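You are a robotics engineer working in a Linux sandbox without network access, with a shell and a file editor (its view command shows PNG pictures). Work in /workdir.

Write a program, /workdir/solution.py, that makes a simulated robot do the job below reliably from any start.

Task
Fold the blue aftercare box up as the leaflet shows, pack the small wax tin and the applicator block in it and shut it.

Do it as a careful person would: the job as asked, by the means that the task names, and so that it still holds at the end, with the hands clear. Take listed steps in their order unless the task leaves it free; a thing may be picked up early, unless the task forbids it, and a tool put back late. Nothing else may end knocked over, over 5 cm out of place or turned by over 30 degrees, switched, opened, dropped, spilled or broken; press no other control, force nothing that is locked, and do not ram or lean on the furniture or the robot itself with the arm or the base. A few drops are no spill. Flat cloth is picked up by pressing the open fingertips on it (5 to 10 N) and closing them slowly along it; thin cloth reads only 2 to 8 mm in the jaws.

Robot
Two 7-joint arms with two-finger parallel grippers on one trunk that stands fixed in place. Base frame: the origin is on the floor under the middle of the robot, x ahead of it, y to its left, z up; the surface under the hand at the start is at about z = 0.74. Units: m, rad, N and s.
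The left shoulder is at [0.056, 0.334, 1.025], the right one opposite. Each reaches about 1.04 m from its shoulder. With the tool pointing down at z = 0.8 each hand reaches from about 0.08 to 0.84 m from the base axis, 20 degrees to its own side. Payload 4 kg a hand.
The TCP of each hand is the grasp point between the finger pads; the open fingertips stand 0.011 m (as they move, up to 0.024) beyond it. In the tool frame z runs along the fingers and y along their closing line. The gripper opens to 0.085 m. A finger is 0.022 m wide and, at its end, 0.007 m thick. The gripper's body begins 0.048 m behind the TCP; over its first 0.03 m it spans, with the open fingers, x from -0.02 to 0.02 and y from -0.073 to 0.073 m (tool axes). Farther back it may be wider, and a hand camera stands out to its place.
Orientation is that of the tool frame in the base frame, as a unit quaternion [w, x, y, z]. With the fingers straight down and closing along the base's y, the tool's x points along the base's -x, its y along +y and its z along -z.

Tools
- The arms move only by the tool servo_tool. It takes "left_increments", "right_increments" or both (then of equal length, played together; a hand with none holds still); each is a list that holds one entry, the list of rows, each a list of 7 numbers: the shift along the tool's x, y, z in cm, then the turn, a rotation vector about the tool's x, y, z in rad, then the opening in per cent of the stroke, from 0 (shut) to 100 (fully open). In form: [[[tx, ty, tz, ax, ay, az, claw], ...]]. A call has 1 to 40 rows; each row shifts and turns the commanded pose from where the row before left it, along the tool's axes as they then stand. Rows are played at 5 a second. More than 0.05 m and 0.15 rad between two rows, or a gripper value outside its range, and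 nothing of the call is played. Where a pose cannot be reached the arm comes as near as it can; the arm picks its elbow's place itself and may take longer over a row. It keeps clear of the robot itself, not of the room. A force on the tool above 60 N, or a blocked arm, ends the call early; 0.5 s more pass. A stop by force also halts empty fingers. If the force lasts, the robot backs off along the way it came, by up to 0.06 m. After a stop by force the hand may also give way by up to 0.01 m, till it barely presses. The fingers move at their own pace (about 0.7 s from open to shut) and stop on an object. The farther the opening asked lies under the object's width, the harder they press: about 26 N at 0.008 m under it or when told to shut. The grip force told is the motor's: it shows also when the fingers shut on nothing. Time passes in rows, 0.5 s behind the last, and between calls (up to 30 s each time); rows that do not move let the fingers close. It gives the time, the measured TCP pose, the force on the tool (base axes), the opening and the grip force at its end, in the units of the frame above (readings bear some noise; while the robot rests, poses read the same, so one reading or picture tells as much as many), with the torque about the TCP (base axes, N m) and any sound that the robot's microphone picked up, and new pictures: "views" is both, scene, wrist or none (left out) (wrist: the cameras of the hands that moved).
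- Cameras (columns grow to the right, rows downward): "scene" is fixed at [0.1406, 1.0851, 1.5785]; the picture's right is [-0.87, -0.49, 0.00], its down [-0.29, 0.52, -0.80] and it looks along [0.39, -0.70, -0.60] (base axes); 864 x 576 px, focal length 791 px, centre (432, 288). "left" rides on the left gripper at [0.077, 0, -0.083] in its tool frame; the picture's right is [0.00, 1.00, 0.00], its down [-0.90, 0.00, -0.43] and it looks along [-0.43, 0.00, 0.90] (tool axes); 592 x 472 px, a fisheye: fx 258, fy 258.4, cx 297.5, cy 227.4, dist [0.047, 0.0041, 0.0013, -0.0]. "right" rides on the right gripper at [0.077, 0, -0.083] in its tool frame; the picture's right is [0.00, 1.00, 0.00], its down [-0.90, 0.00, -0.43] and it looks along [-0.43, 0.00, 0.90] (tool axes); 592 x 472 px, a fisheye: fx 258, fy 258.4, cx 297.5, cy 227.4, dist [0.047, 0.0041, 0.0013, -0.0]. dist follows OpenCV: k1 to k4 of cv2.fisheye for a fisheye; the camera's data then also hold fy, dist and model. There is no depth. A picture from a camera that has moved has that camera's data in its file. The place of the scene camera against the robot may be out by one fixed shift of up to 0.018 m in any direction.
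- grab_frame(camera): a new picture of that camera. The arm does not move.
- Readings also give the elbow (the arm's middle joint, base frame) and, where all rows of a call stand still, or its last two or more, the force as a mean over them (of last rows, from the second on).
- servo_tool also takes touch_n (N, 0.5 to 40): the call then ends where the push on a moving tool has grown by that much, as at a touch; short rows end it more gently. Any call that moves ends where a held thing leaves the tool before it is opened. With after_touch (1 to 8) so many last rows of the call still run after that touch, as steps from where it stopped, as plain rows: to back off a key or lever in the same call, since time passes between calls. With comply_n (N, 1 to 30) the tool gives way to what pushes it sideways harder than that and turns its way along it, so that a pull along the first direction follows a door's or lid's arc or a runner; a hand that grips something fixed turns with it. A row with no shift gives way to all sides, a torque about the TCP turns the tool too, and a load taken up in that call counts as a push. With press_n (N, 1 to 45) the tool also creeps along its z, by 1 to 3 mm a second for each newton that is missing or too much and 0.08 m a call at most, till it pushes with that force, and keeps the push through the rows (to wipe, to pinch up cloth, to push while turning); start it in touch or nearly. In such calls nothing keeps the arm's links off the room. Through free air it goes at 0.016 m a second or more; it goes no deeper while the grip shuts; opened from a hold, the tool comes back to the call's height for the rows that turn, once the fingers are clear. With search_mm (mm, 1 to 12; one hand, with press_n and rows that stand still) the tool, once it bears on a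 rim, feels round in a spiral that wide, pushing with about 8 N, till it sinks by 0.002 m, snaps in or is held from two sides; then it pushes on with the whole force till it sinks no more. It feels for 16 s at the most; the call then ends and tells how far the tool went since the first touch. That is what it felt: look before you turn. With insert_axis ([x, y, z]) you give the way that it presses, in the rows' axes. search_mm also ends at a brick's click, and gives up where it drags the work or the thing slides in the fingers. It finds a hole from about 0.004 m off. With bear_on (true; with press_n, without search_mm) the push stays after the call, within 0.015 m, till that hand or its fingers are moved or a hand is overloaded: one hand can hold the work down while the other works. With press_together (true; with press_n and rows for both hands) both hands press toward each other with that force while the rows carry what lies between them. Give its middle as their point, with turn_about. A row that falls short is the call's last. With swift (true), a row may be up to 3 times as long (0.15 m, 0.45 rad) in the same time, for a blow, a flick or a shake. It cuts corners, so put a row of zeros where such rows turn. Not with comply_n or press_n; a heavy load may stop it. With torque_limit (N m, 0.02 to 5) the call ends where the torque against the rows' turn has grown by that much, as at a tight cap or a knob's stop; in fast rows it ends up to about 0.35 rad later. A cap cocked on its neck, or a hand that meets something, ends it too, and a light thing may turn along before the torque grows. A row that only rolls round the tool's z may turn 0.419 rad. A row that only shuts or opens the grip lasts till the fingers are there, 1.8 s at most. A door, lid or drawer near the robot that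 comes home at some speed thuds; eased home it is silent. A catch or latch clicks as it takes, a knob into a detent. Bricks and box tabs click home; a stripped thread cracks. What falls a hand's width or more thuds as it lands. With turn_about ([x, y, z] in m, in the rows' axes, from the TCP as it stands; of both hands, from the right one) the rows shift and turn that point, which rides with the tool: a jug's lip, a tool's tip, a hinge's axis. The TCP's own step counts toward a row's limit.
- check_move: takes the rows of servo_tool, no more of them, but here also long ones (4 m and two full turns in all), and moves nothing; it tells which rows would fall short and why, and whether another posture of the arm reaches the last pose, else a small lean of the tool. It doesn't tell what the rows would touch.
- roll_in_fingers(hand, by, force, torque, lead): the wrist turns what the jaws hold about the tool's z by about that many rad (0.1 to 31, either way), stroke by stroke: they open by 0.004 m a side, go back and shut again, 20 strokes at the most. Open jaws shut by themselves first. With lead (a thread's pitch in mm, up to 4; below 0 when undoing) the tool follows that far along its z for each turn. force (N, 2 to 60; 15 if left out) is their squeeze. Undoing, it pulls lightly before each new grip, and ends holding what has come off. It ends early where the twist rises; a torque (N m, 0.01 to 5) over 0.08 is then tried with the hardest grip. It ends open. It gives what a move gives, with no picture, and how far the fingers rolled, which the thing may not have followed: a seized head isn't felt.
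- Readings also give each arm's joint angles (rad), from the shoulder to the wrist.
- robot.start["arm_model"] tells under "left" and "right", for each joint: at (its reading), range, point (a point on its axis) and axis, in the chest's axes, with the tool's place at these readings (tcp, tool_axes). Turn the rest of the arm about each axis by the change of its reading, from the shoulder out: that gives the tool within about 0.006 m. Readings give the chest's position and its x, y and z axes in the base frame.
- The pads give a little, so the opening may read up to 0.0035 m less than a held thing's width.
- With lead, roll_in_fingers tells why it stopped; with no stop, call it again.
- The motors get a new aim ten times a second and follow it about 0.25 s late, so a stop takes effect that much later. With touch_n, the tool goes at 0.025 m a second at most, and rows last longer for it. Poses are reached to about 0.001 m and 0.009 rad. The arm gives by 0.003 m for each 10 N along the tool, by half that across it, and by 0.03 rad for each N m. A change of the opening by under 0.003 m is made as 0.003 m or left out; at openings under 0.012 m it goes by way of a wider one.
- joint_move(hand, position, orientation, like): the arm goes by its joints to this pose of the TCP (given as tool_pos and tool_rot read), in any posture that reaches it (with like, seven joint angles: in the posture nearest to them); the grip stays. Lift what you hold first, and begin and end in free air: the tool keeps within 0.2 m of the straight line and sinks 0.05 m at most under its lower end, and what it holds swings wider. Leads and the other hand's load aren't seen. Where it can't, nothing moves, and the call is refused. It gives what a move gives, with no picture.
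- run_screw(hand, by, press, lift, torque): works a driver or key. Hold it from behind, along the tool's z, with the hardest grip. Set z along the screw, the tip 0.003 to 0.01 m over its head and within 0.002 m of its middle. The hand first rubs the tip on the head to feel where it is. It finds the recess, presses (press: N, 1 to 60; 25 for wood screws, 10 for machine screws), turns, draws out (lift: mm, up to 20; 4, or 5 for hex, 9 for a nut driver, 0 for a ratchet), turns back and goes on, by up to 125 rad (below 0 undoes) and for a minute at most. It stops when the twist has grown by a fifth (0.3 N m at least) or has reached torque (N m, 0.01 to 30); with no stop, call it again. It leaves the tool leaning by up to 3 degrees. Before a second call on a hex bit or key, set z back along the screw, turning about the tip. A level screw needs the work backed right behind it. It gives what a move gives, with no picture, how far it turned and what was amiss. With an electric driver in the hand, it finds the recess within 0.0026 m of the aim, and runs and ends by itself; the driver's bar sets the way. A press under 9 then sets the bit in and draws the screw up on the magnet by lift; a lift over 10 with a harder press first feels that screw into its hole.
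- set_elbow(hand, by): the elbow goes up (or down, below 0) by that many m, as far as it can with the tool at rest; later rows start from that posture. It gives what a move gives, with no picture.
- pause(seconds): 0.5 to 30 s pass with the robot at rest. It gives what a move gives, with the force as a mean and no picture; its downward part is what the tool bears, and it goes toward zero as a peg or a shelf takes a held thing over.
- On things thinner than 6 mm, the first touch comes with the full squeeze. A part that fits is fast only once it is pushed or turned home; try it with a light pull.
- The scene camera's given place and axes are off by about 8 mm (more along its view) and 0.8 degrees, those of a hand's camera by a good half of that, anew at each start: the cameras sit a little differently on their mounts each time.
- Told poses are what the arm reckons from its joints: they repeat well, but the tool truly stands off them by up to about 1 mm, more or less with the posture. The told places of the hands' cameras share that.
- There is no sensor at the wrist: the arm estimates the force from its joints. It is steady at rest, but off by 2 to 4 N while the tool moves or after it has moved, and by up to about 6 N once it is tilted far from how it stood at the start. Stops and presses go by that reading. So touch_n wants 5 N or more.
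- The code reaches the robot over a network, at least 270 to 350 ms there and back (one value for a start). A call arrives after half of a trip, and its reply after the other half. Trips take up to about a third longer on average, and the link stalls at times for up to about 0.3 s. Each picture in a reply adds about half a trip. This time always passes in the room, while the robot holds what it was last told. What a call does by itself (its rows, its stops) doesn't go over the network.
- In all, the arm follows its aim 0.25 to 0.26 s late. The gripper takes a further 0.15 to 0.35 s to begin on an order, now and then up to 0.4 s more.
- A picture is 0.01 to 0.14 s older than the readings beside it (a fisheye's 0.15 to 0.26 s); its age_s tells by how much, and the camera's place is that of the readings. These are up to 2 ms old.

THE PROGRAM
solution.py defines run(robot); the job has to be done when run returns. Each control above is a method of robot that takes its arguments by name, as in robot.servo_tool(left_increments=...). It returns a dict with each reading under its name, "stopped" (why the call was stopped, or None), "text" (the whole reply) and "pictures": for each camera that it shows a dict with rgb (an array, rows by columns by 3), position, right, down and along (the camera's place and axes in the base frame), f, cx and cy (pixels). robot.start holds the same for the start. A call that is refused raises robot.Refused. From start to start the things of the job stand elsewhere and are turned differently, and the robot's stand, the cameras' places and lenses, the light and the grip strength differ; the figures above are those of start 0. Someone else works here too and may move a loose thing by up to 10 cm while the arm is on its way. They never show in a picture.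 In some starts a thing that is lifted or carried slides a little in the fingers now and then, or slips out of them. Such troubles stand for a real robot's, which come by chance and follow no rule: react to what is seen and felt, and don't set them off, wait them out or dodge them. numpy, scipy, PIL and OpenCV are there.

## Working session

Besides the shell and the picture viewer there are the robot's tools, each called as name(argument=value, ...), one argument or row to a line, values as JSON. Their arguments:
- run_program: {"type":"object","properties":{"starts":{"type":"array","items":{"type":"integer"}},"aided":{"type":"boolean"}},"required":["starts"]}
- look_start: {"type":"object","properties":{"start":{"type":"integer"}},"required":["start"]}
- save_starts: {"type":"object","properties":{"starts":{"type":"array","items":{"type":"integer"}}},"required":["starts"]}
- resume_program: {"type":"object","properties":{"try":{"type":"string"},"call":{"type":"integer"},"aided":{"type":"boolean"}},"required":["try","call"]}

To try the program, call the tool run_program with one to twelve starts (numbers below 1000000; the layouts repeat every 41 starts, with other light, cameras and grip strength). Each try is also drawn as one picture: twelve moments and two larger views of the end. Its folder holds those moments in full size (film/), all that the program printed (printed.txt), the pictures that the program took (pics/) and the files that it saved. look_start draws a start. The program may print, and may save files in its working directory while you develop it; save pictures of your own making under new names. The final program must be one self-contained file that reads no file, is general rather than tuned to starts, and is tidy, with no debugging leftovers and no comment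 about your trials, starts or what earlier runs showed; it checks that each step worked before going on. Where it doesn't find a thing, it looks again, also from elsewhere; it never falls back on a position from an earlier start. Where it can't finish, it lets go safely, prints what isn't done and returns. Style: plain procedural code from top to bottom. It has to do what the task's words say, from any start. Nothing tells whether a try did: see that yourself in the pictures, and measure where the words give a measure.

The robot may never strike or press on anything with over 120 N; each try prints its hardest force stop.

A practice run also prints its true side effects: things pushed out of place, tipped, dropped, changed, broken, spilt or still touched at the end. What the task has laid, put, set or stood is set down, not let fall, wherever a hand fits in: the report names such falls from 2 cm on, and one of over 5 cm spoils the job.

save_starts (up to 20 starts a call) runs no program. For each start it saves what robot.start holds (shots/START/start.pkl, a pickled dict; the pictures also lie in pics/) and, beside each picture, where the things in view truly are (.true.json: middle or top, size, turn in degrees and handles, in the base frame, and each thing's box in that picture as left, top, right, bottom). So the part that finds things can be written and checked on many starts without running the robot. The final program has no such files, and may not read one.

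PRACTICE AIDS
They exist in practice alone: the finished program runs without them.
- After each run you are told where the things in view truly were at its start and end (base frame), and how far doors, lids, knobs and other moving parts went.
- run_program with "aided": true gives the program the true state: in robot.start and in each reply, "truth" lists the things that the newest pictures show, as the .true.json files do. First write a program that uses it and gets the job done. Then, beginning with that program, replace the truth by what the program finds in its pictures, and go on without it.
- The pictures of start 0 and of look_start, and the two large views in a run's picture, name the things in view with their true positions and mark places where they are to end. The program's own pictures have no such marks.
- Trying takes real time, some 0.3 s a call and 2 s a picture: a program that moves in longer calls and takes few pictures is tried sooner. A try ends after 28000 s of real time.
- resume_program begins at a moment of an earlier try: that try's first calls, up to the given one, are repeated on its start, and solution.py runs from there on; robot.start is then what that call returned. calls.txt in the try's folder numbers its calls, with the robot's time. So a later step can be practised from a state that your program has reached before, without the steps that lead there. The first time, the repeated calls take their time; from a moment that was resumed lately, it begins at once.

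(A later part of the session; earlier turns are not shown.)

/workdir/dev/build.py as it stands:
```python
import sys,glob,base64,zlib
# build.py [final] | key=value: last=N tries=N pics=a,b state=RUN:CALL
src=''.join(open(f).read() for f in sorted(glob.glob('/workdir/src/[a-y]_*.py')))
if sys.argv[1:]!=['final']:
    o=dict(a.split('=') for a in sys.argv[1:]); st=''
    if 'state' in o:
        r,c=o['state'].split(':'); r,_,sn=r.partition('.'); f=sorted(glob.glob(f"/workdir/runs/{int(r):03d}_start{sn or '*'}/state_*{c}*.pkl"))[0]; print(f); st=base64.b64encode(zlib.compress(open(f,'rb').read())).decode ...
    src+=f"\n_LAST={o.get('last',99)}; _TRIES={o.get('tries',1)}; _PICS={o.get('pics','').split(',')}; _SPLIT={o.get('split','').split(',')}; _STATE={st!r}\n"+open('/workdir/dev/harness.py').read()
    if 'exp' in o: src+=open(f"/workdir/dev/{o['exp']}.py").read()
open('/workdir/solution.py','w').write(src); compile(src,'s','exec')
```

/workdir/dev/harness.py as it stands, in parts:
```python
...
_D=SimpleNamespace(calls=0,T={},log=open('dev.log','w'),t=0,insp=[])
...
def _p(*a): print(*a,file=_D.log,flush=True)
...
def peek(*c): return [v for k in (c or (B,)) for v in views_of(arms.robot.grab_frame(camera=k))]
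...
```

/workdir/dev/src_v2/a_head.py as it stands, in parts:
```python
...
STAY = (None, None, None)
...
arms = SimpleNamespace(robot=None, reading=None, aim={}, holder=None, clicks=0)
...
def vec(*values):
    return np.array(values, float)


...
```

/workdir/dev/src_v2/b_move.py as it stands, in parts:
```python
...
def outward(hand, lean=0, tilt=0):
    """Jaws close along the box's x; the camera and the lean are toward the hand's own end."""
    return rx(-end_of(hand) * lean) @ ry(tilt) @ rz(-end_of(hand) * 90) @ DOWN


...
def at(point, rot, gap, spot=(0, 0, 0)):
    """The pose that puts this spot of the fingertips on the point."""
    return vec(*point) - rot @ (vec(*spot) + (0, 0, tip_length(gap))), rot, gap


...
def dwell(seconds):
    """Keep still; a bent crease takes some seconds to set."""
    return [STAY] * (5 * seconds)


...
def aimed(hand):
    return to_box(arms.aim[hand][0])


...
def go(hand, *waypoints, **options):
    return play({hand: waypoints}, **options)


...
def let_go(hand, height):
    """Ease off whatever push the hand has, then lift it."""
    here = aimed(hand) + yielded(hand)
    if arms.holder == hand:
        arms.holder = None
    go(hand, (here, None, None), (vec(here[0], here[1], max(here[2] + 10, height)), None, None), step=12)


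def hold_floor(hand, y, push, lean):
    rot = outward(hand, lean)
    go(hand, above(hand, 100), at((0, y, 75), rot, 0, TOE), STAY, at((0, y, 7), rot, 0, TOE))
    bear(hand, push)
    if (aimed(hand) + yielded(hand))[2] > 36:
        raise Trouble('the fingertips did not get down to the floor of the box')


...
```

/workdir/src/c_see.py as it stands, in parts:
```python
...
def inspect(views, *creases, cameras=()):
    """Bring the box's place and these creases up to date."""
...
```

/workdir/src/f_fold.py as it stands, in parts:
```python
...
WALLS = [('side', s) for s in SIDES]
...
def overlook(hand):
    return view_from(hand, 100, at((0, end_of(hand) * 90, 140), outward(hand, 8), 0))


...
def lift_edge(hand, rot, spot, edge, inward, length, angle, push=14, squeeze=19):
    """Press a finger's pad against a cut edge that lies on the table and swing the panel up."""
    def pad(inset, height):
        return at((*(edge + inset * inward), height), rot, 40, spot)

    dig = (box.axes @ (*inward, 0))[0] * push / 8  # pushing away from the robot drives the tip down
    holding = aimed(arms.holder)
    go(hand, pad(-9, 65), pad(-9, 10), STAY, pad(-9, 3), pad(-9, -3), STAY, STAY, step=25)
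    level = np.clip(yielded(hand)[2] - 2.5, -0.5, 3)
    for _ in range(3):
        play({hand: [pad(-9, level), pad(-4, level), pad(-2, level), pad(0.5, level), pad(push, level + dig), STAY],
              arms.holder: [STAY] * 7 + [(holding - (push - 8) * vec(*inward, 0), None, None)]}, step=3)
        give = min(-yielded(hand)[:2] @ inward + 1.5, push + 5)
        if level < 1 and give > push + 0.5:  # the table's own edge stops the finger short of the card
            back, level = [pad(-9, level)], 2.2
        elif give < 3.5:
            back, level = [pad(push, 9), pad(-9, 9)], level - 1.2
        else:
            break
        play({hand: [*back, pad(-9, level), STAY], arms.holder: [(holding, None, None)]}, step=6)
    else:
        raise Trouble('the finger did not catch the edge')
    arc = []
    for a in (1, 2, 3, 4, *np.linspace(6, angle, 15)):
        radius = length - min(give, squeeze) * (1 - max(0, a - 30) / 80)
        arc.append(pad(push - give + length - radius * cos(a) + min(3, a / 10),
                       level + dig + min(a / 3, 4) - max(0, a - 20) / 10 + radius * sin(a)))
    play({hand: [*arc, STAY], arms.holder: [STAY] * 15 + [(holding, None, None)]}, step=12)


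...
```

```bash
cd /workdir; cat dev/harness.py
```

```text
# ======== dev harness (not part of the final program)
import pickle as _pk, base64 as _b64, sys as _sys, json as _json
np.set_printoptions(precision=1,suppress=True,linewidth=200)
_D=SimpleNamespace(calls=0,T={},log=open('dev.log','w'),t=0,insp=[])
_N={'front wall':'front','wall top':'top','inner wall':'inner','back wall':'back','lid':'lid','lid flap':'flap'}
for _s,_w in((-1,'left'),(1,'right')):
    _N[_w+' side']=('side',_s); _N[_w+' lid wing']=('wing',_s); _N[_w+' front ear']=('ear',_s,-1); _N[_w+' back ear']=('ear',_s,1)
def _p(*a): print(*a,file=_D.log,flush=True)
def _nm(k): return k if isinstance(k,str) else k[0][0]+''.join('-+'[x>0] for x in k[1:])
def _ang():
    m=int(mirror()[1,1]); return {(k if isinstance(k,str) else (k[0],k[1]*m,*k[2:])):_D.T[n]['now'] for n,k in _N.items() if n in _D.T}
def _tb():
    b=_D.T.get('blue aftercare box')
    return '' if not b else f"box{to_box(np.array(b['centre'])*1000)} {wrap(b['yaw']+90-heading(box.axes[:,1])):.1f}d t{b['tilt']}"
class _Rob:
    def __init__(s,r): s.r=r; s.start=r.start; s.Refused=r.Refused; s.old={}
    def __getattr__(s,n):
        def f(**k):
            fr=_sys._getframe(1); names=[]
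            while fr and fr.f_code.co_name not in('run','g'):
                if fr.f_code.co_name not in('play','go','watch','look','<listcomp>'): names.append(f'{fr.f_code.co_name}')
                fr=fr.f_back
            if n=='servo_tool' and 'views' not in k and set(names[:1])&set(_PICS): k['views']='wrist'
            r=getattr(s.r,n)(**k); _D.calls+=1
            new={t['name'].replace('blue aftercare box ',''):t for t in r.get('truth') or []}
            if r['pictures']: _D.T={**{n:t for n,t in _D.T.items() if 'now' not in t},**new}
            o=f"{_D.calls} {r.get('time_s',0):.0f}s {'<'.join(names[:2])}"
            if n=='servo_tool':
                arms.reading=r
                for h in(F,B):
                    if h+'_increments' in k and h!=arms.holder: o+=f" {'F' if h==F else 'B'}{to_box(measured(h)[0])} e{yielded(h)} f{force(h).round()} o{opening(h):.1f}/{r[h+'_finger_force']:.0f}"
                if arms.holder: o+=f" hold{to_box(measured(arms.holder)[0])[:2]}{force(arms.holder).round()}"
                o+=' '+(r['stopped'] or '')[:90]+' '.join(l[:170] for l in r['text'].split('\n') if not l.startswith(('time_s','left_','right_','chest','left joints','right joints','stopped in','stops so')))
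            _p(o.replace('. ',' ').replace('.]',']').replace('  ',' '))
            if new and r['pictures']:
                a=_ang(); _p('     T',' '.join(f'{_nm(k)}={v:.1f}' for k,v in a.items() if abs(v-s.old.get(k,0))>0.45),_tb()); s.old.update(a)
            return r
        return f
_inspect=inspect
def inspect(views,*cr,**kw):
    _D.insp.append(dict(call=_D.calls,views=[(v.name,v.data) for v in views],box=_pk.dumps(box),mount=dict(mount),cr=cr,T=dict(_D.T),ang=_ang())); _pk.dump(_D.insp[-1],open(f'insp_{_D.calls:03d}.pkl','wb'))
    try: _inspect(views,*cr,**kw)
    finally: a=_ang(); _p('   SEE',_tb(),' '.join(f'{_nm(k)} {box.angle.get(k,0):.0f}/{a.get(k,-99):.0f}' for k in cr))
_find=find_thing
def find_thing(views,name,*a):
    r=_find(views,name,*a); t=_D.T.get({'tin':'small wax tin','block':'applicator block'}[name])
    if a: _pk.dump(dict(views=[(v.name,v.data) for v in views],name=name,at=a[0][170,170],mount=dict(mount),T=t,r=r),open(f'find_{_D.calls:03d}.pkl','wb'))
    _p('   SEE',name,r and r[0],r and t and (r[0]-np.array(t['centre'][:2])*1000,round(wrap(r[1]-t['yaw'],180)),t['centre'][2],t['tilt'])); return r
def _wrap(i,f):
    def g():
        _pk.dump((box,mount,room,arms.aim,arms.holder,F,B,_D.calls,i),open(f'state_{_D.calls:03d}_{f.__name__}.pkl','wb'))
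        _p(f'== {f.__name__} at call {_D.calls}',box.origin[:2],f'{heading(box.axes[:,0]):.1f}',*([mount['left'],mount['right']] if i==1 else []))
        _p('   J',*[np.array(arms.reading.get(h+'_joint angles',[0])) for h in(F,B)])
        try: f()
        except Trouble as e: _p('== TROUBLE',e); raise
    return g
_run=run
def run(robot):
    global STEPS,F,B,TRIES
    first=0; TRIES=_TRIES
    steps=[(n,_wrap(i,f)) for i,(n,f) in enumerate(STEPS)]
    if _STATE:
        import zlib
        b,m,r,aim,holder,F,B,_D.calls,first=_pk.loads(zlib.decompress(_b64.b64decode(_STATE)))
        vars(box).update(vars(b)); mount.update(m); vars(room).update(vars(r))
        def restore(): arms.aim=aim; arms.holder=holder
        STEPS=[('restore',restore)]+([('experiment',experiment)] if 'experiment' in globals() else steps[first:_LAST])
    else: STEPS=steps[:_LAST]
    _run(_Rob(robot))

def peek(*c): return [v for k in (c or (B,)) for v in views_of(arms.robot.grab_frame(camera=k))]
def mark(name='mark',i=0): _pk.dump((box,mount,room,arms.aim,arms.holder,F,B,_D.calls,i),open(f'state_{_D.calls:03d}_{name}.pkl','wb'))

_go=go
def go(hand,*w,**k):
    if _sys._getframe(1).f_code.co_name in _SPLIT:
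        for i in range(1,len(w)-1):
            if w[i] is STAY and w[i-1] is STAY and w[i+1] is not STAY:
                _go(hand,*w[:i+1],**{**k,'views':'wrist'}); return _go(hand,*w[i+1:],**k)
    return _go(hand,*w,**k)

_rows=rows_for; _W=open('wrists.txt','w')
def rows_for(hand,poses):
    fr=_sys._getframe(1); st=''
    while fr:
        if fr.f_code.co_name=='g': st=fr.f_locals['f'].__name__
        fr=fr.f_back
    for p,r,_ in poses: print(st,'F' if hand==F else 'B',*to_box(p-310*r[:,2]).round().astype(int),file=_W)
    _W.flush(); return _rows(hand,poses)
```

```bash
cd /workdir; cat > dev/x46.py <<'E'

def experiment():
    inspect(overlook(B), *WALLS)
    for dx in (0, -1.5, -1.5, -1.5, -1.5, -1.5, -1.5, 12, 2):
        if dx:
            hold_floor(F, 20, 14, 10)
            arms.holder=None
            go(F, (aimed(F)+(dx+np.sign(dx)*2,0,0),None,None), STAY, step=2)
            let_go(F, 50)
            inspect(overlook(B), *WALLS)
        hold_floor(F, -5, 35, 28)
        inspect(overlook(B), *WALLS)
        _p('#### X', np.array(_D.T['blue aftercare box']['centre'])*1000, _D.T['blue aftercare box']['yaw'])
        s=-1
        rot, spot = outward(B, 18, 9 * s), (11, 20 * s, 0)
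        go(B, at((s * 135, 45, 90), rot, 40, spot))
        lift_edge(B, rot, spot, vec(s * 127.5, 15), vec(-s, 0), 51, 12)
        peek()
        go(B, at((s * 140, 15, 22), rot, 40, spot), at((s * 120, 15, 30), rot, 40, spot), at((s * 115, 15, 0), rot, 40, spot), *dwell(1), at((s * 115, 15, 40), rot, 40, spot), step=12)
        let_go(F, 50)
        overlook(B)
E
python3 dev/build.py tries=1 state=95.138:038_fold exp=x46
```

```text
/workdir/runs/095_start138/state_038_fold_sides.pkl
```

resume_program(
  try="095_start138",
  call=38,
  aided=true,
)

```text
start 138: the program ran to its end; ended at 537 s after 165 calls; force stops 0; side effects: none; picture: runs/096_start138/film.png
truly, at the start (base frame, m): blue aftercare box middle [0.57, 0.059, 0.741], turned 40.0 degrees; small wax tin middle [0.646, -0.2, 0.749], turned 47.0 degrees; blue aftercare box inside top [0.569, 0.06, 0.743], turned 40.0 degrees; applicator block middle [0.472, -0.144, 0.749], turned 159.0 degrees; blue aftercare box left front ear middle [0.562, -0.089, 0.741], turned to -0.0 degrees (shut 90.0, open 0.0); blue aftercare box left back ear middle [0.423, 0.074, 0.741], turned to 0.0 degrees (shut 90.0, open 0.0); blue aftercare box back wall middle [0.5, 0.141, 0.741], turned to -0.0 degrees (shut 90.0, open 0.0); blue aftercare box left lid wing middle [0.362, 0.162, 0.741], turned to 0.0 degrees (shut 90.0, open 0.0); blue aftercare box lid middle [0.434, 0.219, 0.741], turned to -0.0 degrees (shut 90.0, open 0.0); blue aftercare box left side middle [0.492, -0.007, 0.741], turned to -0.0 degrees (shut 90.0, open 0.0); blue aftercare box right back ear middle [0.578, 0.207, 0.741], turned to 0.0 degrees (shut 90.0, open 0.0); blue aftercare box inner wall middle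 [0.677, -0.066, 0.741], turned to -0.0 degrees (shut 90.0, open 0.0); blue aftercare box wall top middle [0.658, -0.044, 0.741], turned to -0.0 degrees (shut 90.0, open 0.0); blue aftercare box front wall middle [0.639, -0.022, 0.741], turned to -0.0 degrees (shut 90.0, open 0.0); blue aftercare box right lid wing middle [0.502, 0.28, 0.741], turned to 0.0 degrees (shut 90.0, open 0.0); blue aftercare box right side middle [0.648, 0.125, 0.741], turned to -0.0 degrees (shut 90.0, open 0.0)
truly, at the end (base frame, m): blue aftercare box middle [0.52, -0.003, 0.742], turned -1.0 degrees; small wax tin middle [0.646, -0.2, 0.749], turned 47.0 degrees; blue aftercare box inside top [0.521, -0.001, 0.743], turned -1.0 degrees; blue aftercare box left side middle [0.418, -0.001, 0.742], turned to 0.0 degrees (shut 90.0, open 0.0); blue aftercare box front wall middle [0.519, -0.11, 0.742], turned to 0.0 degrees (shut 90.0, open 0.0); blue aftercare box right side middle [0.623, -0.004, 0.742], turned to 0.0 degrees (shut 90.0, open 0.0); blue aftercare box back wall middle [0.522, 0.105, 0.742], turned to 0.0 degrees (shut 90.0, open 0.0); blue aftercare box left front ear middle [0.417, -0.108, 0.742], turned to 0.0 degrees (shut 90.0, open 0.0); blue aftercare box right front ear middle [0.621, -0.112, 0.742], turned to 0.1 degrees (shut 90.0, open 0.0); blue aftercare box left back ear middle [0.42, 0.106, 0.742], turned to 0.1 degrees (shut 90.0, open 0.0); blue aftercare box right back ear middle [0.624, 0.102, 0.742], turned to 0.1 degrees (shut 90.0, open 0.0); blue aftercare box inner wall middle [0.518, -0.167, 0.742], turned to -0.0 degrees (shut 90.0, open 0.0); blue aftercare box lid middle [0.524, 0.207, 0.742], turned to -0.0 degrees (shut 90.0, open 0.0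); blue aftercare box right lid wing middle [0.616, 0.208, 0.742], turned to 0.1 degrees (shut 90.0, open 0.0); blue aftercare box left lid wing middle [0.433, 0.211, 0.742], turned to 0.1 degrees (shut 90.0, open 0.0); blue aftercare box lid flap middle [0.526, 0.304, 0.742], turned to 0.0 degrees (shut 90.0, open 0.0)
truly, parts that move: blue aftercare box left front ear turns from 90 (shut) to 0 (open) degrees: -0 at the start, -0 to -0 on the way, 0 at the end; blue aftercare box left back ear turns from 90 (shut) to 0 (open) degrees: 0 at the start, 0 to 0.1 on the way, 0.1 at the end; blue aftercare box back wall turns from 90 (shut) to 0 (open) degrees: -0 at the start, -0 to -0 on the way, 0 at the end; blue aftercare box left lid wing turns from 90 (shut) to 0 (open) degrees: 0 at the start, 0 to 0.1 on the way, 0.1 at the end; blue aftercare box lid turns from 90 (shut) to 0 (open) degrees: -0 at the start, -0 to -0 on the way, -0 at the end; blue aftercare box left side turns from 90 (shut) to 0 (open) degrees: -0 at the start, -0 to 12.8 on the way, 0 at the end; blue aftercare box right back ear turns from 90 (shut) to 0 (open) degrees: 0 at the start, 0 to 0.2 on the way, 0.1 at the end; blue aftercare box inner wall turns from 90 (shut) to 0 (open) degrees: -0 at the start, -0 to -0 on the way, -0 at the end
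The box is folded, packed and shut.
```

```bash
cd /workdir; grep -A1 -E "####|lift_edge<|^[0-9]+ [0-9]+s peek" runs/096*/dev.log | grep -E "####|lift_edge<| T " | cut -c1-130
```

```text
#### X [503.   0. 741.] 2.0
45 132s lift_edge<experiment B[-120  11.7  23.2] e[-0.1 -0.1 0.6] f[ 0 -4 4] o39.9/1 hold[ 0.5 -7 ][-1 3 33] 
46 136s lift_edge<experiment B[-112.8  12.1  23.6] e[-15.8  0.3 -3.2] f[-20 -2  3] o44.4/10 hold[ 0.1 -7.1][ 7 6 29] 
47 138s lift_edge<experiment B[-119.9  12.1  27.7] e[ 0.1 0.3 -0.1] f[ 1 -3 0] o39.9/0 hold[ 0.4 -7.1][-1 2 32] 
48 142s lift_edge<experiment B[-108.1  11.6  27.4] e[-11.2 -0.2 -2.1] f[-16 -3  2] o43.2/8 hold[ 0.1 -7.2][ 7 5 29] 
49 146s lift_edge<experiment B[-106.3  11.7  38.7] e[-11.4 -0.1 -2.8] f[-16 -3 -0] o43.2/8 hold[ 0.8 -7.2][ 1 4 31] 
     T s-=12.8 box[ 0.5 -0.9  1. ] -0.6d t0
#### X [503.   0. 741.] 2.0
65 183s lift_edge<experiment B[-118.9  12.1  22.9] e[1 0.3 0.3] f[-1 -2 4] o39.9/0 hold[ 0.6 -7 ][-2 1 34] 
66 186s lift_edge<experiment B[-113.2  11.7  23.5] e[-16.3 -0  -3.3] f[-22 -2  4] o44.4/11 hold[ 0.2 -7.1][ 6 5 30] 
67 189s lift_edge<experiment B[-118.3  11.8  27.3] e[ 1.6 0.1 -0.5] f[ 0 -1 0] o39.9/0 hold[ 0.5 -7.1][-1 2 34] 
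68 192s lift_edge<experiment B[-108  11.7  26.9] e[-11.1 -0  -2.6] f[-17 -4  3] o43.5/8 hold[ 0.2 -7.1][ 6 4 31] 
69 197s lift_edge<experiment B[-104.4  12.7  38 ] e[-9.5 0.9 -3.5] f[-15 -2 -0] o43.2/7 hold[ 1.7 -7.6][ 0 3 33] 
     T s-=12.0 box[ 2.3 -1.   1. ] -0.4d t0
#### X [505.  -1. 741.] 2.0
85 234s lift_edge<experiment B[-120  12.1  23.1] e[-0.1 0.4 0.5] f[-1 -2 5] o39.9/0 hold[ 0.2 -6.9][-2 2 35] 
86 237s lift_edge<experiment B[-114.6  11.6  23.7] e[-17.7 -0.2 -3.1] f[-23 -1  3] o44.9/11 hold[-0.2 -7 ][ 6 6 32] 
87 240s lift_edge<experiment B[-119.8  12.1  28 ] e[0.1 0.4 0.2] f[ 0 -2 0] o40.5/0 hold[ 0.2 -6.9][-2 2 36] 
88 242s lift_edge<experiment B[-107.8  12.1  27.1] e[-10.9  0.3 -2.4] f[-15 -2  2] o43.2/8 hold[-0.2 -7 ][ 5 5 32] 
89 247s lift_edge<experiment B[-106  12.5  38.3] e[-11.1  0.8 -3.3] f[-14 -3 -2] o43.2/7 hold[ 0.5 -6.9][-1 3 35] 
     T s-=12.8 box[ 1.4 -1.4  1. ] -0.6d t0
#### X [505.   0. 741.] 1.0
105 285s lift_edge<experiment B[-119.1  12.5  23.4] e[0.9 0.8 0.8] f[-1 -1 3] o39.9/0 hold[-0.6 -7.2][-0 2 34] 
106 288s lift_edge<experiment B[-115.4  11.7  23.1] e[-18.5 -0  -3.7] f[-25 -1  4] o45.6/13 hold[-0.8 -7.3][ 6 3 31] 
107 291s lift_edge<experiment B[-118.6  12.3  27.8] e[1.4 0.6 0 ] f[-0 -1 -0] o39.9/0 hold[-0.5 -7.3][-0 3 34] 
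108 295s lift_edge<experiment B[-108.1  11.9  26.9] e[-11.2  0.1 -2.6] f[-17 -2  3] o43.5/8 hold[-0.8 -7.4][ 6 3 31] 
109 299s lift_edge<experiment B[-104.4  12.8  37.6] e[-9.5 1 -3.9] f[-14 -2  0] o42.8/6 hold[ 0.8 -8 ][ 1 1 35] 
     T s-=11.7 box[ 2.9 -1.6  1. ] -0.4d t0
#### X [507.  -1. 741.] 1.0
125 337s lift_edge<experiment B[-119.9  11.4  26.1] e[ 0.1 -0.3 3.5] f[-3 -1 11] o41.1/2 hold[-1 -6.6][-0 2 35] 
126 340s lift_edge<experiment B[-113.9  11.4  26.3] e[-16.9 -0.3 -2 ] f[-23 -1  6] o44.9/12 hold[-1 -6.8][ 8 4 31] 
127 345s lift_edge<experiment B[-94.1 12.2 37.3] e[ 1  0.5 -1.8] f[-1 -3 1] o39.9/0 hold[ 1.5 -7.3][ 1 1 34] 
     T s-=1.2 box[ 3.6 -1.8  1. ] -0.7d t0
#### X [510.  -2. 741.] 0.0
143 382s lift_edge<experiment B[-119.9  11.6  27.2] e[ 0.1 -0.1 4.6] f[-2 -1 13] o40.8/2 hold[-0.3 -6.2][-1 0 37] 
144 386s lift_edge<experiment B[-107.8  11.7  27.1] e[-10.8 -0.1 -2.3] f[-17 -3  6] o43.5/8 hold[-0.6 -6.3][ 7 3 34] 
145 391s lift_edge<experiment B[-105.1  12.3  37.2] e[-10.2  0.6 -4.3] f[-14 -3 -1] o42.8/7 hold[ 1.1 -6.5][ 0 2 37] 
     T s-=11.1 box[ 2. -1.  1.] -0.3d t0
#### X [512.  -2. 741.] 0.0
161 428s lift_edge<experiment B[-119.2  12  27.2] e[0.7 0.2 4.6] f[-2 -1 12] o40.8/2 hold[-0.9 -6.6][-2 1 37] 
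162 431s lift_edge<experiment B[-108.5  12  27.2] e[-11.6  0.3 -2.2] f[-17 -1  4] o43.2/8 hold[-1.1 -6.6][ 4 3 34] 
163 436s lift_edge<experiment B[-104.8  12.1  37.5] e[-9.9 0.4 -3.8] f[-14 -3  0] o42.8/7 hold[ 0.9 -7.4][ 0 0 35] 
     T s-=11.5 box[ 2.2 -1.8  1. ] -0.7d t0
#### X [520.  -2. 741.] -1.0
179 474s lift_edge<experiment B[-120.2  12.2  27.4] e[-0.3 0.5 4.8] f[-2 -1 12] o40.5/2 hold[-0.8 -6.8][-2 2 38] 
180 477s lift_edge<experiment B[-108.3  12  27.4] e[-11.4  0.3 -2.2] f[-15 -1  2] o42.8/7 hold[-1.1 -6.8][ 5 3 35] 
181 482s lift_edge<experiment B[-106.6  12.3  38.2] e[-11.7  0.5 -3.4] f[-15 -3 -1] o42.8/7 hold[-0.5 -6.8][-1 1 37] 
     T s-=12.5 box[ 0.8 -1.1  1. ] -0.4d t0
#### X [520.  -2. 741.] -1.0
197 519s lift_edge<experiment B[-119.2  12.3  27.6] e[0.7 0.6 5 ] f[-2 -0 12] o40.8/2 hold[-0.9 -7.1][-1 1 38] 
198 522s lift_edge<experiment B[-107.9  12.3  27.3] e[-11  0.5 -2.5] f[-16 -1  4] o43.2/8 hold[-1.3 -7.3][ 7 4 34] 
199 527s lift_edge<experiment B[-106.1  12.4  37.7] e[-11.2  0.7 -4.2] f[-15 -1 -0] o43.2/8 hold[-0.7 -7.2][-0 1 38] 
     T s-=12.0 box[ 0.9 -0.5  1. ] -0.2d t0
```

```bash
cd /workdir; sed -i 's/if level < 1 and give/if level < 1.6 and give/' src/f_fold.py; sed -i 's/for dx in (0, -1.5.*/for dx in (-6, -6, -6, -6, -6, -6):/; s/hold_floor(F, 20, 14, 10)/hold_floor(F, 50, 14, 10)/' dev/x46.py; python3 dev/build.py tries=1 state=95.138:038_fold exp=x46
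```

```text
/workdir/runs/095_start138/state_038_fold_sides.pkl
```

resume_program(
  try="095_start138",
  call=38,
  aided=true,
)

```text
start 138: the program ran to its end; ended at 130 s after 8 calls; force stops 0; side effects: none; picture: runs/097_start138/film.png
truly, at the start (base frame, m): blue aftercare box middle [0.57, 0.059, 0.741], turned 40.0 degrees; small wax tin middle [0.646, -0.2, 0.749], turned 47.0 degrees; blue aftercare box inside top [0.569, 0.06, 0.743], turned 40.0 degrees; applicator block middle [0.472, -0.144, 0.749], turned 159.0 degrees; blue aftercare box left front ear middle [0.562, -0.089, 0.741], turned to -0.0 degrees (shut 90.0, open 0.0); blue aftercare box left back ear middle [0.423, 0.074, 0.741], turned to 0.0 degrees (shut 90.0, open 0.0); blue aftercare box back wall middle [0.5, 0.141, 0.741], turned to -0.0 degrees (shut 90.0, open 0.0); blue aftercare box left lid wing middle [0.362, 0.162, 0.741], turned to 0.0 degrees (shut 90.0, open 0.0); blue aftercare box lid middle [0.434, 0.219, 0.741], turned to -0.0 degrees (shut 90.0, open 0.0); blue aftercare box left side middle [0.492, -0.007, 0.741], turned to -0.0 degrees (shut 90.0, open 0.0); blue aftercare box right back ear middle [0.578, 0.207, 0.741], turned to 0.0 degrees (shut 90.0, open 0.0); blue aftercare box inner wall middle [0.677, -0.066, 0.741], turned to -0.0 degrees (shut 90.0, open 0.0); blue aftercare box wall top middle [0.658, -0.044, 0.741], turned to -0.0 degrees (shut 90.0, open 0.0); blue aftercare box front wall middle [0.639, -0.022, 0.741], turned to -0.0 degrees (shut 90.0, open 0.0); blue aftercare box right lid wing middle [0.502, 0.28, 0.741], turned to 0.0 degrees (shut 90.0, open 0.0); blue aftercare box right side middle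 [0.648, 0.125, 0.741], turned to -0.0 degrees (shut 90.0, open 0.0)
truly, at the end (base frame, m): blue aftercare box middle [0.503, 0.0, 0.742], turned 2.0 degrees; small wax tin middle [0.646, -0.2, 0.749], turned 47.0 degrees; blue aftercare box inside top [0.503, 0.002, 0.743], turned 2.0 degrees; blue aftercare box back wall middle [0.498, 0.107, 0.742], turned to -0.0 degrees (shut 90.0, open 0.0); blue aftercare box left side middle [0.401, -0.004, 0.742], turned to 0.0 degrees (shut 90.0, open 0.0); blue aftercare box right side middle [0.605, 0.005, 0.742], turned to 0.0 degrees (shut 90.0, open 0.0); blue aftercare box left back ear middle [0.396, 0.102, 0.742], turned to 0.0 degrees (shut 90.0, open 0.0); blue aftercare box right back ear middle [0.6, 0.111, 0.742], turned to 0.0 degrees (shut 90.0, open 0.0); blue aftercare box front wall middle [0.507, -0.107, 0.742], turned to -0.0 degrees (shut 90.0, open 0.0); blue aftercare box lid middle [0.494, 0.209, 0.741], turned to 0.0 degrees (shut 90.0, open 0.0); blue aftercare box wall top middle [0.509, -0.136, 0.742], turned to 0.2 degrees (shut 90.0, open 0.0); blue aftercare box left front ear middle [0.406, -0.112, 0.742], turned to 0.0 degrees (shut 90.0, open 0.0); blue aftercare box right front ear middle [0.609, -0.103, 0.742], turned to 0.0 degrees (shut 90.0, open 0.0); blue aftercare box left lid wing middle [0.402, 0.208, 0.742], turned to 0.1 degrees (shut 90.0, open 0.0); blue aftercare box right lid wing middle [0.585, 0.216, 0.742], turned to 0.1 degrees (shut 90.0, open 0.0); blue aftercare box inner wall middle [0.51, -0.164, 0.742], turned to -0.0 degrees (shut 90.0, open 0.0)
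truly, parts that move: blue aftercare box left front ear turns from 90 (shut) to 0 (open) degrees: -0 at the start, -0 to -0 on the way, 0 at the end; blue aftercare box left back ear turns from 90 (shut) to 0 (open) degrees: 0 at the start, 0 to 0 on the way, 0 at the end; blue aftercare box back wall turns from 90 (shut) to 0 (open) degrees: -0 at the start, -0 to -0 on the way, -0 at the end; blue aftercare box left lid wing turns from 90 (shut) to 0 (open) degrees: 0 at the start, 0 to 0.1 on the way, 0.1 at the end; blue aftercare box lid turns from 90 (shut) to 0 (open) degrees: -0 at the start, -0 to -0 on the way, 0 at the end; blue aftercare box left side turns from 90 (shut) to 0 (open) degrees: -0 at the start, -0 to -0 on the way, 0 at the end; blue aftercare box right back ear turns from 90 (shut) to 0 (open) degrees: 0 at the start, 0 to 0 on the way, 0 at the end; blue aftercare box inner wall turns from 90 (shut) to 0 (open) degrees: -0 at the start, -0 to -0 on the way, -0 at the end
Trying to experiment: right hand out of reach, approached as far as the arm can: row 6 (row 6: the arm would meet the other arm; short by 0.034 m and 0.0 rad)
Not done: experiment
```

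```bash
cd /workdir; grep -A1 -E "####|lift_edge<|^[0-9]+ [0-9]+s peek" runs/097*/dev.log | grep -E "####|lift_edge<| T " | cut -c1-100
```

```text
(no output)
```

```bash
cd /workdir; sed -i 's/hold_floor(F, 50, 14, 10)/hold_floor(F, 30, 10, 22)/' dev/x46.py; python3 dev/build.py tries=1 state=95.138:038_fold exp=x46
```

```text
/workdir/runs/095_start138/state_038_fold_sides.pkl
```

resume_program(
  try="095_start138",
  call=38,
  aided=true,
)

```text
start 138: the program ran to its end; ended at 398 s after 113 calls; force stops 0; side effects: none; picture: runs/098_start138/film.png
truly, at the start (base frame, m): blue aftercare box middle [0.57, 0.059, 0.741], turned 40.0 degrees; small wax tin middle [0.646, -0.2, 0.749], turned 47.0 degrees; blue aftercare box inside top [0.569, 0.06, 0.743], turned 40.0 degrees; applicator block middle [0.472, -0.144, 0.749], turned 159.0 degrees; blue aftercare box left front ear middle [0.562, -0.089, 0.741], turned to -0.0 degrees (shut 90.0, open 0.0); blue aftercare box left back ear middle [0.423, 0.074, 0.741], turned to 0.0 degrees (shut 90.0, open 0.0); blue aftercare box back wall middle [0.5, 0.141, 0.741], turned to -0.0 degrees (shut 90.0, open 0.0); blue aftercare box left lid wing middle [0.362, 0.162, 0.741], turned to 0.0 degrees (shut 90.0, open 0.0); blue aftercare box lid middle [0.434, 0.219, 0.741], turned to -0.0 degrees (shut 90.0, open 0.0); blue aftercare box left side middle [0.492, -0.007, 0.741], turned to -0.0 degrees (shut 90.0, open 0.0); blue aftercare box right back ear middle [0.578, 0.207, 0.741], turned to 0.0 degrees (shut 90.0, open 0.0); blue aftercare box inner wall middle [0.677, -0.066, 0.741], turned to -0.0 degrees (shut 90.0, open 0.0); blue aftercare box wall top middle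 [0.658, -0.044, 0.741], turned to -0.0 degrees (shut 90.0, open 0.0); blue aftercare box front wall middle [0.639, -0.022, 0.741], turned to -0.0 degrees (shut 90.0, open 0.0); blue aftercare box right lid wing middle [0.502, 0.28, 0.741], turned to 0.0 degrees (shut 90.0, open 0.0); blue aftercare box right side middle [0.648, 0.125, 0.741], turned to -0.0 degrees (shut 90.0, open 0.0)
truly, at the end (base frame, m): blue aftercare box middle [0.493, -0.005, 0.742], turned -1.0 degrees; small wax tin middle [0.646, -0.2, 0.749], turned 47.0 degrees; blue aftercare box inside top [0.493, -0.003, 0.743], turned -1.0 degrees; blue aftercare box left side middle [0.391, -0.002, 0.742], turned to 0.0 degrees (shut 90.0, open 0.0); blue aftercare box right side middle [0.595, -0.007, 0.742], turned to 0.0 degrees (shut 90.0, open 0.0); blue aftercare box front wall middle [0.49, -0.112, 0.742], turned to 0.1 degrees (shut 90.0, open 0.0); blue aftercare box back wall middle [0.495, 0.102, 0.742], turned to 0.0 degrees (shut 90.0, open 0.0); blue aftercare box left front ear middle [0.388, -0.11, 0.742], turned to 0.0 degrees (shut 90.0, open 0.0); blue aftercare box right front ear middle [0.592, -0.115, 0.742], turned to 0.1 degrees (shut 90.0, open 0.0); blue aftercare box left back ear middle [0.393, 0.104, 0.742], turned to 0.1 degrees (shut 90.0, open 0.0); blue aftercare box right back ear middle [0.597, 0.099, 0.742], turned to 0.0 degrees (shut 90.0, open 0.0); blue aftercare box inner wall middle [0.489, -0.17, 0.742], turned to -0.0 degrees (shut 90.0, open 0.0); blue aftercare box lid middle [0.498, 0.204, 0.741], turned to -0.0 degrees (shut 90.0, open 0.0); blue aftercare box left lid wing middle [0.406, 0.21, 0.742], turned to 0.1 degrees (shut 90.0, open 0.0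); blue aftercare box right lid wing middle [0.59, 0.205, 0.742], turned to 0.1 degrees (shut 90.0, open 0.0); blue aftercare box lid flap middle [0.5, 0.302, 0.742], turned to 0.0 degrees (shut 90.0, open 0.0)
truly, parts that move: blue aftercare box left front ear turns from 90 (shut) to 0 (open) degrees: -0 at the start, -0 to -0 on the way, 0 at the end; blue aftercare box left back ear turns from 90 (shut) to 0 (open) degrees: 0 at the start, 0 to 0.1 on the way, 0.1 at the end; blue aftercare box back wall turns from 90 (shut) to 0 (open) degrees: -0 at the start, -0 to -0 on the way, 0 at the end; blue aftercare box left lid wing turns from 90 (shut) to 0 (open) degrees: 0 at the start, 0 to 0.1 on the way, 0.1 at the end; blue aftercare box lid turns from 90 (shut) to 0 (open) degrees: -0 at the start, -0 to -0 on the way, -0 at the end; blue aftercare box left side turns from 90 (shut) to 0 (open) degrees: -0 at the start, -0 to 12.5 on the way, 0 at the end; blue aftercare box right back ear turns from 90 (shut) to 0 (open) degrees: 0 at the start, 0 to 0 on the way, 0 at the end; blue aftercare box inner wall turns from 90 (shut) to 0 (open) degrees: -0 at the start, -0 to -0 on the way, -0 at the end
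The box is folded, packed and shut.
```

```bash
cd /workdir; grep -A1 -E "####|lift_edge<|^[0-9]+ [0-9]+s peek" runs/098*/dev.log | grep -E "####|lift_edge<| T " | cut -c1-100
```

```text
#### X [500.   0. 741.] 2.0
51 145s lift_edge<experiment B[-118.5  12  23.1] e[1.4 0.2 0.5] f[-1 -2 4] o39.9/0 hold[ 0.5 -6.8][-
52 148s lift_edge<experiment B[-110.6  12.4  23.1] e[-13.7  0.7 -3.7] f[-21 -3  2] o44.0/9 hold[ 0.1
53 151s lift_edge<experiment B[-118.4  12.8  27 ] e[ 1.5 1 -0.8] f[ 0 -3 1] o39.9/0 hold[ 0.4 -6.9][
54 155s lift_edge<experiment B[-107.5  11.5  26.7] e[-10.6 -0.2 -2.8] f[-17 -2  2] o44.0/8 hold[ 0.2
55 160s lift_edge<experiment B[-103.7  12.8  37.2] e[-8.8 1 -4.4] f[-14 -2 -1] o43.2/7 hold[ 2.3 -7.
     T s-=11.6 box[ 3.3 -1.1  1. ] -0.4d t0
#### X [499.  -1. 741.] 2.0
71 196s lift_edge<experiment B[-119.5  12.7  23.4] e[0.5 1 0.8] f[-1 -2 4] o39.9/0 hold[ 0.7 -6.2][-
72 200s lift_edge<experiment B[-110  12  24.2] e[-13.1  0.2 -2.6] f[-17 -2  3] o43.5/9 hold[ 0.2 -6.
73 202s lift_edge<experiment B[-118.9  12.3  27.4] e[ 1  0.5 -0.4] f[-0 -1 -1] o39.9/0 hold[ 0.6 -6.
74 206s lift_edge<experiment B[-108.2  11.6  27.3] e[-11.3 -0.1 -2.2] f[-17 -2  3] o43.2/8 hold[ 0.3
75 210s lift_edge<experiment B[-104.3  12.8  38.7] e[-9.4 1.1 -2.8] f[-13 -2 -1] o42.8/6 hold[ 2.1 -
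     T s-=12.5 box[ 3.  -1.2  1. ] -0.5d t0
#### X [497.  -2. 741.] 1.0
91 247s lift_edge<experiment B[-119  12  23.4] e[0.9 0.2 0.8] f[ 1 -2 3] o39.9/1 hold[ 0.2 -6 ][-1 1
92 251s lift_edge<experiment B[-108.1  11.6  24.6] e[-11.2 -0.1 -2.2] f[-15 -4  2] o43.2/8 hold[-0.1
93 256s lift_edge<experiment B[-104.8  12.5  35.1] e[-9.9 0.8 -3.7] f[-13 -3 -1] o42.8/7 hold[ 1.8 -
     T s-=11.2 box[ 2.9 -1.9  1. ] -0.7d t0
#### X [496.  -3. 741.] 0.0
109 291s lift_edge<experiment B[-120  11.7  23.2] e[-0 -0.1 0.6] f[ 0 -1 3] o39.9/1 hold[ 1 -6.1][-1
110 294s lift_edge<experiment B[-107.8  11.7  24.3] e[-10.8 -0.1 -2.5] f[-15 -2  1] o42.8/7 hold[ 0.
111 299s lift_edge<experiment B[-104.7  11.8  35.6] e[-9.8 0 -3.3] f[-13 -2 -2] o42.3/6 hold[ 2.3 -6
     T s-=12.5 box[ 2.5 -1.3  1. ] 0.0d t0
#### X [495.  -4. 741.] -1.0
127 336s lift_edge<experiment B[-120.2  12.2  23.2] e[-0.2 0.5 0.6] f[-0 -2 3] o39.9/0 hold[ 0.4 -4.
128 339s lift_edge<experiment B[-108.3  11.6  25.1] e[-11.4 -0.2 -1.7] f[-15 -2  1] o42.8/7 hold[ 0 
129 344s lift_edge<experiment B[-107.1  11.7  35.3] e[-12.2 -0.1 -3.5] f[-15 -2 -1] o42.8/6 hold[ 0.
     T s-=11.8 box[ 0.8 -1.2  1. ] -0.4d t0
#### X [490.  -4. 741.] -1.0
145 380s lift_edge<experiment B[-119.6  12.2  23.2] e[0.4 0.4 0.6] f[-0 -1 4] o39.9/0 hold[-0.3 -5 ]
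146 384s lift_edge<experiment B[-108.2  11.9  24.6] e[-11.2  0.1 -2.2] f[-16 -1  2] o43.2/8 hold[-0.
147 388s lift_edge<experiment B[-105.1  12.5  34.8] e[-10.2  0.8 -4 ] f[-14 -2 -1] o42.8/7 hold[ 1.2
     T s-=11.4 box[ 3.1 -1.7  1. ] -0.1d t0
```

```bash
cd /workdir; rm -rf dev/src_v3; cp -r src dev/src_v3; python3 dev/build.py tries=5; df -h /workdir | tail -1
```

```text
/dev/vda        252G  5.8G   76G   8% /
```

run_program(
  starts=[26,28,29,31,32,33,34,35,37,39,40],
  aided=true,
)

```text
start 26: the program ran to its end; ended at 799 s after 214 calls; force stops 0; side effects: none; picture: runs/099_start26/film.png
truly, at the start (base frame, m): blue aftercare box middle [0.497, 0.126, 0.741], turned -11.0 degrees; small wax tin middle [0.715, 0.011, 0.749], turned -25.0 degrees; blue aftercare box inside top [0.497, 0.128, 0.743], turned -11.0 degrees; applicator block middle [0.743, -0.105, 0.749], turned 74.0 degrees; blue aftercare box left lid wing middle [0.447, 0.352, 0.741], turned to 0.0 degrees (shut 90.0, open 0.0); blue aftercare box left back ear middle [0.417, 0.25, 0.741], turned to 0.0 degrees (shut 90.0, open 0.0); blue aftercare box lid middle [0.537, 0.331, 0.741], turned to 0.0 degrees (shut 90.0, open 0.0); blue aftercare box back wall middle [0.517, 0.231, 0.741], turned to -0.0 degrees (shut 90.0, open 0.0); blue aftercare box inner wall middle [0.465, -0.036, 0.741], turned to 0.0 degrees (shut 90.0, open 0.0); blue aftercare box lid flap middle [0.555, 0.427, 0.741], turned to 0.0 degrees (shut 90.0, open 0.0); blue aftercare box wall top middle [0.471, -0.008, 0.741], turned to -0.0 degrees (shut 90.0, open 0.0); blue aftercare box left side middle [0.396, 0.146, 0.741], turned to -0.0 degrees (shut 90.0, open 0.0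); blue aftercare box right lid wing middle [0.627, 0.317, 0.741], turned to 0.0 degrees (shut 90.0, open 0.0); blue aftercare box right back ear middle [0.617, 0.211, 0.741], turned to 0.0 degrees (shut 90.0, open 0.0); blue aftercare box front wall middle [0.476, 0.021, 0.741], turned to -0.0 degrees (shut 90.0, open 0.0); blue aftercare box left front ear middle [0.376, 0.04, 0.741], turned to -0.0 degrees (shut 90.0, open 0.0)
truly, at the end (base frame, m): blue aftercare box middle [0.506, 0.015, 0.741], turned 7.0 degrees; blue aftercare box inside top [0.506, 0.016, 0.743], turned 7.0 degrees; blue aftercare box wall top middle [0.516, -0.063, 0.793], turned to 87.8 degrees (shut 90.0, open 0.0); blue aftercare box front wall middle [0.517, -0.067, 0.767], turned to 89.4 degrees (shut 90.0, open 0.0); blue aftercare box lid flap middle [0.515, -0.055, 0.77], turned to 86.7 degrees (shut 90.0, open 0.0); blue aftercare box inner wall middle [0.516, -0.06, 0.768], turned to 91.4 degrees (shut 90.0, open 0.0); blue aftercare box lid middle [0.505, 0.022, 0.792], turned to 93.0 degrees (shut 90.0, open 0.0); blue aftercare box right lid wing middle [0.574, 0.028, 0.772], turned to 97.4 degrees (shut 90.0, open 0.0); blue aftercare box left lid wing middle [0.437, 0.009, 0.772], turned to 97.6 degrees (shut 90.0, open 0.0); blue aftercare box right side middle [0.582, 0.025, 0.767], turned to 89.4 degrees (shut 90.0, open 0.0); blue aftercare box left side middle [0.43, 0.005, 0.767], turned to 89.6 degrees (shut 90.0, open 0.0); blue aftercare box back wall middle [0.495, 0.096, 0.767], turned to 87.6 degrees (shut 90.0, open 0.0)
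truly, parts that move: blue aftercare box left lid wing turns from 90 (shut) to 0 (open) degrees: 0 at the start, 0 to 164.7 on the way, 97.6 at the end; blue aftercare box left back ear turns from 90 (shut) to 0 (open) degrees: 0 at the start, -30.4 to 156 on the way, 89.4 at the end; blue aftercare box lid turns from 90 (shut) to 0 (open) degrees: 0 at the start, 0 to 93 on the way, 93 at the end; blue aftercare box back wall turns from 90 (shut) to 0 (open) degrees: -0 at the start, -0.3 to 90.5 on the way, 87.6 at the end; blue aftercare box inner wall turns from 90 (shut) to 0 (open) degrees: 0 at the start, -6.2 to 124.1 on the way, 91.4 at the end; blue aftercare box lid flap turns from 90 (shut) to 0 (open) degrees: 0 at the start, -1.2 to 98.7 on the way, 86.7 at the end; blue aftercare box wall top turns from 90 (shut) to 0 (open) degrees: -0 at the start, -2.8 to 89.2 on the way, 87.8 at the end; blue aftercare box left side turns from 90 (shut) to 0 (open) degrees: -0 at the start, -0 to 147.5 on the way, 89.6 at the end
The box is folded, packed and shut.

start 28: the program ran to its end; ended at 792 s after 201 calls; force stops 0; side effects: none; picture: runs/099_start28/film.png
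truly, at the start (base frame, m): blue aftercare box middle [0.549, 0.133, 0.741], turned -16.0 degrees; small wax tin middle [0.697, -0.124, 0.749], turned -119.0 degrees; blue aftercare box inside top [0.55, 0.135, 0.743], turned -16.0 degrees; applicator block middle [0.721, -0.023, 0.749], turned -125.0 degrees; blue aftercare box left back ear middle [0.481, 0.264, 0.741], turned to 0.0 degrees (shut 90.0, open 0.0); blue aftercare box left lid wing middle [0.52, 0.363, 0.741], turned to 0.0 degrees (shut 90.0, open 0.0); blue aftercare box left side middle [0.451, 0.161, 0.741], turned to -0.0 degrees (shut 90.0, open 0.0); blue aftercare box back wall middle [0.579, 0.236, 0.741], turned to -0.0 degrees (shut 90.0, open 0.0); blue aftercare box lid middle [0.607, 0.334, 0.741], turned to 0.0 degrees (shut 90.0, open 0.0); blue aftercare box right back ear middle [0.677, 0.208, 0.741], turned to 0.0 degrees (shut 90.0, open 0.0); blue aftercare box lid flap middle [0.634, 0.428, 0.741], turned to 0.0 degrees (shut 90.0, open 0.0); blue aftercare box left front ear middle [0.422, 0.058, 0.741], turned to -0.0 degrees (shut 90.0, open 0.0); blue aftercare box right lid wing middle [0.696, 0.312, 0.741], turned to 0.0 degrees (shut 90.0, open 0.0); blue aftercare box right side middle [0.648, 0.105, 0.741], turned to -0.0 degrees (shut 90.0, open 0.0); blue aftercare box front wall middle [0.52, 0.03, 0.741], turned to -0.0 degrees (shut 90.0, open 0.0); blue aftercare box wall top middle [0.512, 0.002, 0.741], turned to -0.0 degrees (shut 90.0, open 0.0)
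truly, at the end (base frame, m): blue aftercare box inside top [0.539, 0.116, 0.743], turned -4.0 degrees; blue aftercare box wall top middle [0.533, 0.036, 0.793], turned to 88.6 degrees (shut 90.0, open 0.0); blue aftercare box front wall middle [0.532, 0.033, 0.767], turned to 89.4 degrees (shut 90.0, open 0.0); blue aftercare box lid flap middle [0.533, 0.044, 0.769], turned to 86.4 degrees (shut 90.0, open 0.0); blue aftercare box inner wall middle [0.533, 0.04, 0.767], turned to 90.6 degrees (shut 90.0, open 0.0); blue aftercare box lid middle [0.539, 0.121, 0.791], turned to 93.3 degrees (shut 90.0, open 0.0); blue aftercare box left lid wing middle [0.47, 0.124, 0.772], turned to 97.5 degrees (shut 90.0, open 0.0); blue aftercare box right lid wing middle [0.609, 0.113, 0.772], turned to 95.8 degrees (shut 90.0, open 0.0); blue aftercare box left side middle [0.462, 0.12, 0.767], turned to 89.4 degrees (shut 90.0, open 0.0); blue aftercare box right side middle [0.615, 0.108, 0.767], turned to 89.4 degrees (shut 90.0, open 0.0); blue aftercare box back wall middle [0.545, 0.197, 0.767], turned to 87.6 degrees (shut 90.0, open 0.0); leaflet middle [0.908, 0.314, 0.873], turned -90.0 degrees
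truly, parts that move: blue aftercare box left back ear turns from 90 (shut) to 0 (open) degrees: 0 at the start, -27.9 to 157 on the way, 89.5 at the end; blue aftercare box left lid wing turns from 90 (shut) to 0 (open) degrees: 0 at the start, 0 to 164.7 on the way, 97.5 at the end; blue aftercare box left side turns from 90 (shut) to 0 (open) degrees: -0 at the start, -0 to 146.8 on the way, 89.4 at the end; blue aftercare box back wall turns from 90 (shut) to 0 (open) degrees: -0 at the start, -0.1 to 90.6 on the way, 87.6 at the end; blue aftercare box lid turns from 90 (shut) to 0 (open) degrees: 0 at the start, 0 to 93.3 on the way, 93.3 at the end; blue aftercare box right back ear turns from 90 (shut) to 0 (open) degrees: 0 at the start, -27.8 to 157.9 on the way, 89.5 at the end; blue aftercare box lid flap turns from 90 (shut) to 0 (open) degrees: 0 at the start, -1.3 to 103.3 on the way, 86.4 at the end; blue aftercare box left front ear turns from 90 (shut) to 0 (open) degrees: -0 at the start, -27.9 to 159.5 on the way, 89.6 at the end
The box is folded, packed and shut.

start 29: the program ran to its end; ended at 736 s after 193 calls; force stops 0; side effects: none; picture: runs/099_start29/film.png
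truly, at the start (base frame, m): blue aftercare box middle [0.573, 0.044, 0.741], turned -41.0 degrees; small wax tin middle [0.477, -0.257, 0.749], turned 82.0 degrees; blue aftercare box inside top [0.574, 0.045, 0.743], turned -41.0 degrees; applicator block middle [0.67, -0.218, 0.749], turned -150.0 degrees; blue aftercare box left side middle [0.495, 0.11, 0.741], turned to -0.0 degrees (shut 90.0, open 0.0); blue aftercare box left back ear middle [0.565, 0.191, 0.741], turned to 0.0 degrees (shut 90.0, open 0.0); blue aftercare box back wall middle [0.642, 0.125, 0.741], turned to -0.0 degrees (shut 90.0, open 0.0); blue aftercare box left front ear middle [0.425, 0.028, 0.741], turned to -0.0 degrees (shut 90.0, open 0.0); blue aftercare box left lid wing middle [0.641, 0.265, 0.741], turned to 0.0 degrees (shut 90.0, open 0.0); blue aftercare box lid middle [0.709, 0.202, 0.741], turned to 0.0 degrees (shut 90.0, open 0.0); blue aftercare box front wall middle [0.503, -0.038, 0.741], turned to -0.0 degrees (shut 90.0, open 0.0); blue aftercare box inner wall middle [0.465, -0.081, 0.741], turned to 0.0 degrees (shut 90.0, open 0.0); blue aftercare box right front ear middle [0.58, -0.104, 0.741], turned to -0.0 degrees (shut 90.0, open 0.0); blue aftercare box wall top middle [0.484, -0.06, 0.741], turned to -0.0 degrees (shut 90.0, open 0.0); blue aftercare box right side middle [0.65, -0.023, 0.741], turned to -0.0 degrees (shut 90.0, open 0.0); blue aftercare box right back ear middle [0.719, 0.058, 0.741], turned to 0.0 degrees (shut 90.0, open 0.0)
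truly, at the end (base frame, m): blue aftercare box inside top [0.514, 0.033, 0.743], turned -2.0 degrees; blue aftercare box wall top middle [0.512, -0.048, 0.793], turned to 89.0 degrees (shut 90.0, open 0.0); blue aftercare box front wall middle [0.512, -0.051, 0.767], turned to 89.4 degrees (shut 90.0, open 0.0); blue aftercare box lid flap middle [0.512, -0.039, 0.77], turned to 86.6 degrees (shut 90.0, open 0.0); blue aftercare box inner wall middle [0.512, -0.044, 0.767], turned to 90.2 degrees (shut 90.0, open 0.0); blue aftercare box lid middle [0.515, 0.038, 0.792], turned to 93.1 degrees (shut 90.0, open 0.0); blue aftercare box left lid wing middle [0.445, 0.037, 0.772], turned to 97.1 degrees (shut 90.0, open 0.0); blue aftercare box right lid wing middle [0.585, 0.032, 0.772], turned to 95.1 degrees (shut 90.0, open 0.0); blue aftercare box left side middle [0.438, 0.033, 0.767], turned to 89.4 degrees (shut 90.0, open 0.0); blue aftercare box right side middle [0.591, 0.028, 0.767], turned to 89.4 degrees (shut 90.0, open 0.0); blue aftercare box left back ear middle [0.469, 0.111, 0.767], turned to 89.5 degrees (shut 90.0, open 0.0); blue aftercare box back wall middle [0.517, 0.113, 0.767], turned to 87.6 degrees (shut 90.0, open 0.0)
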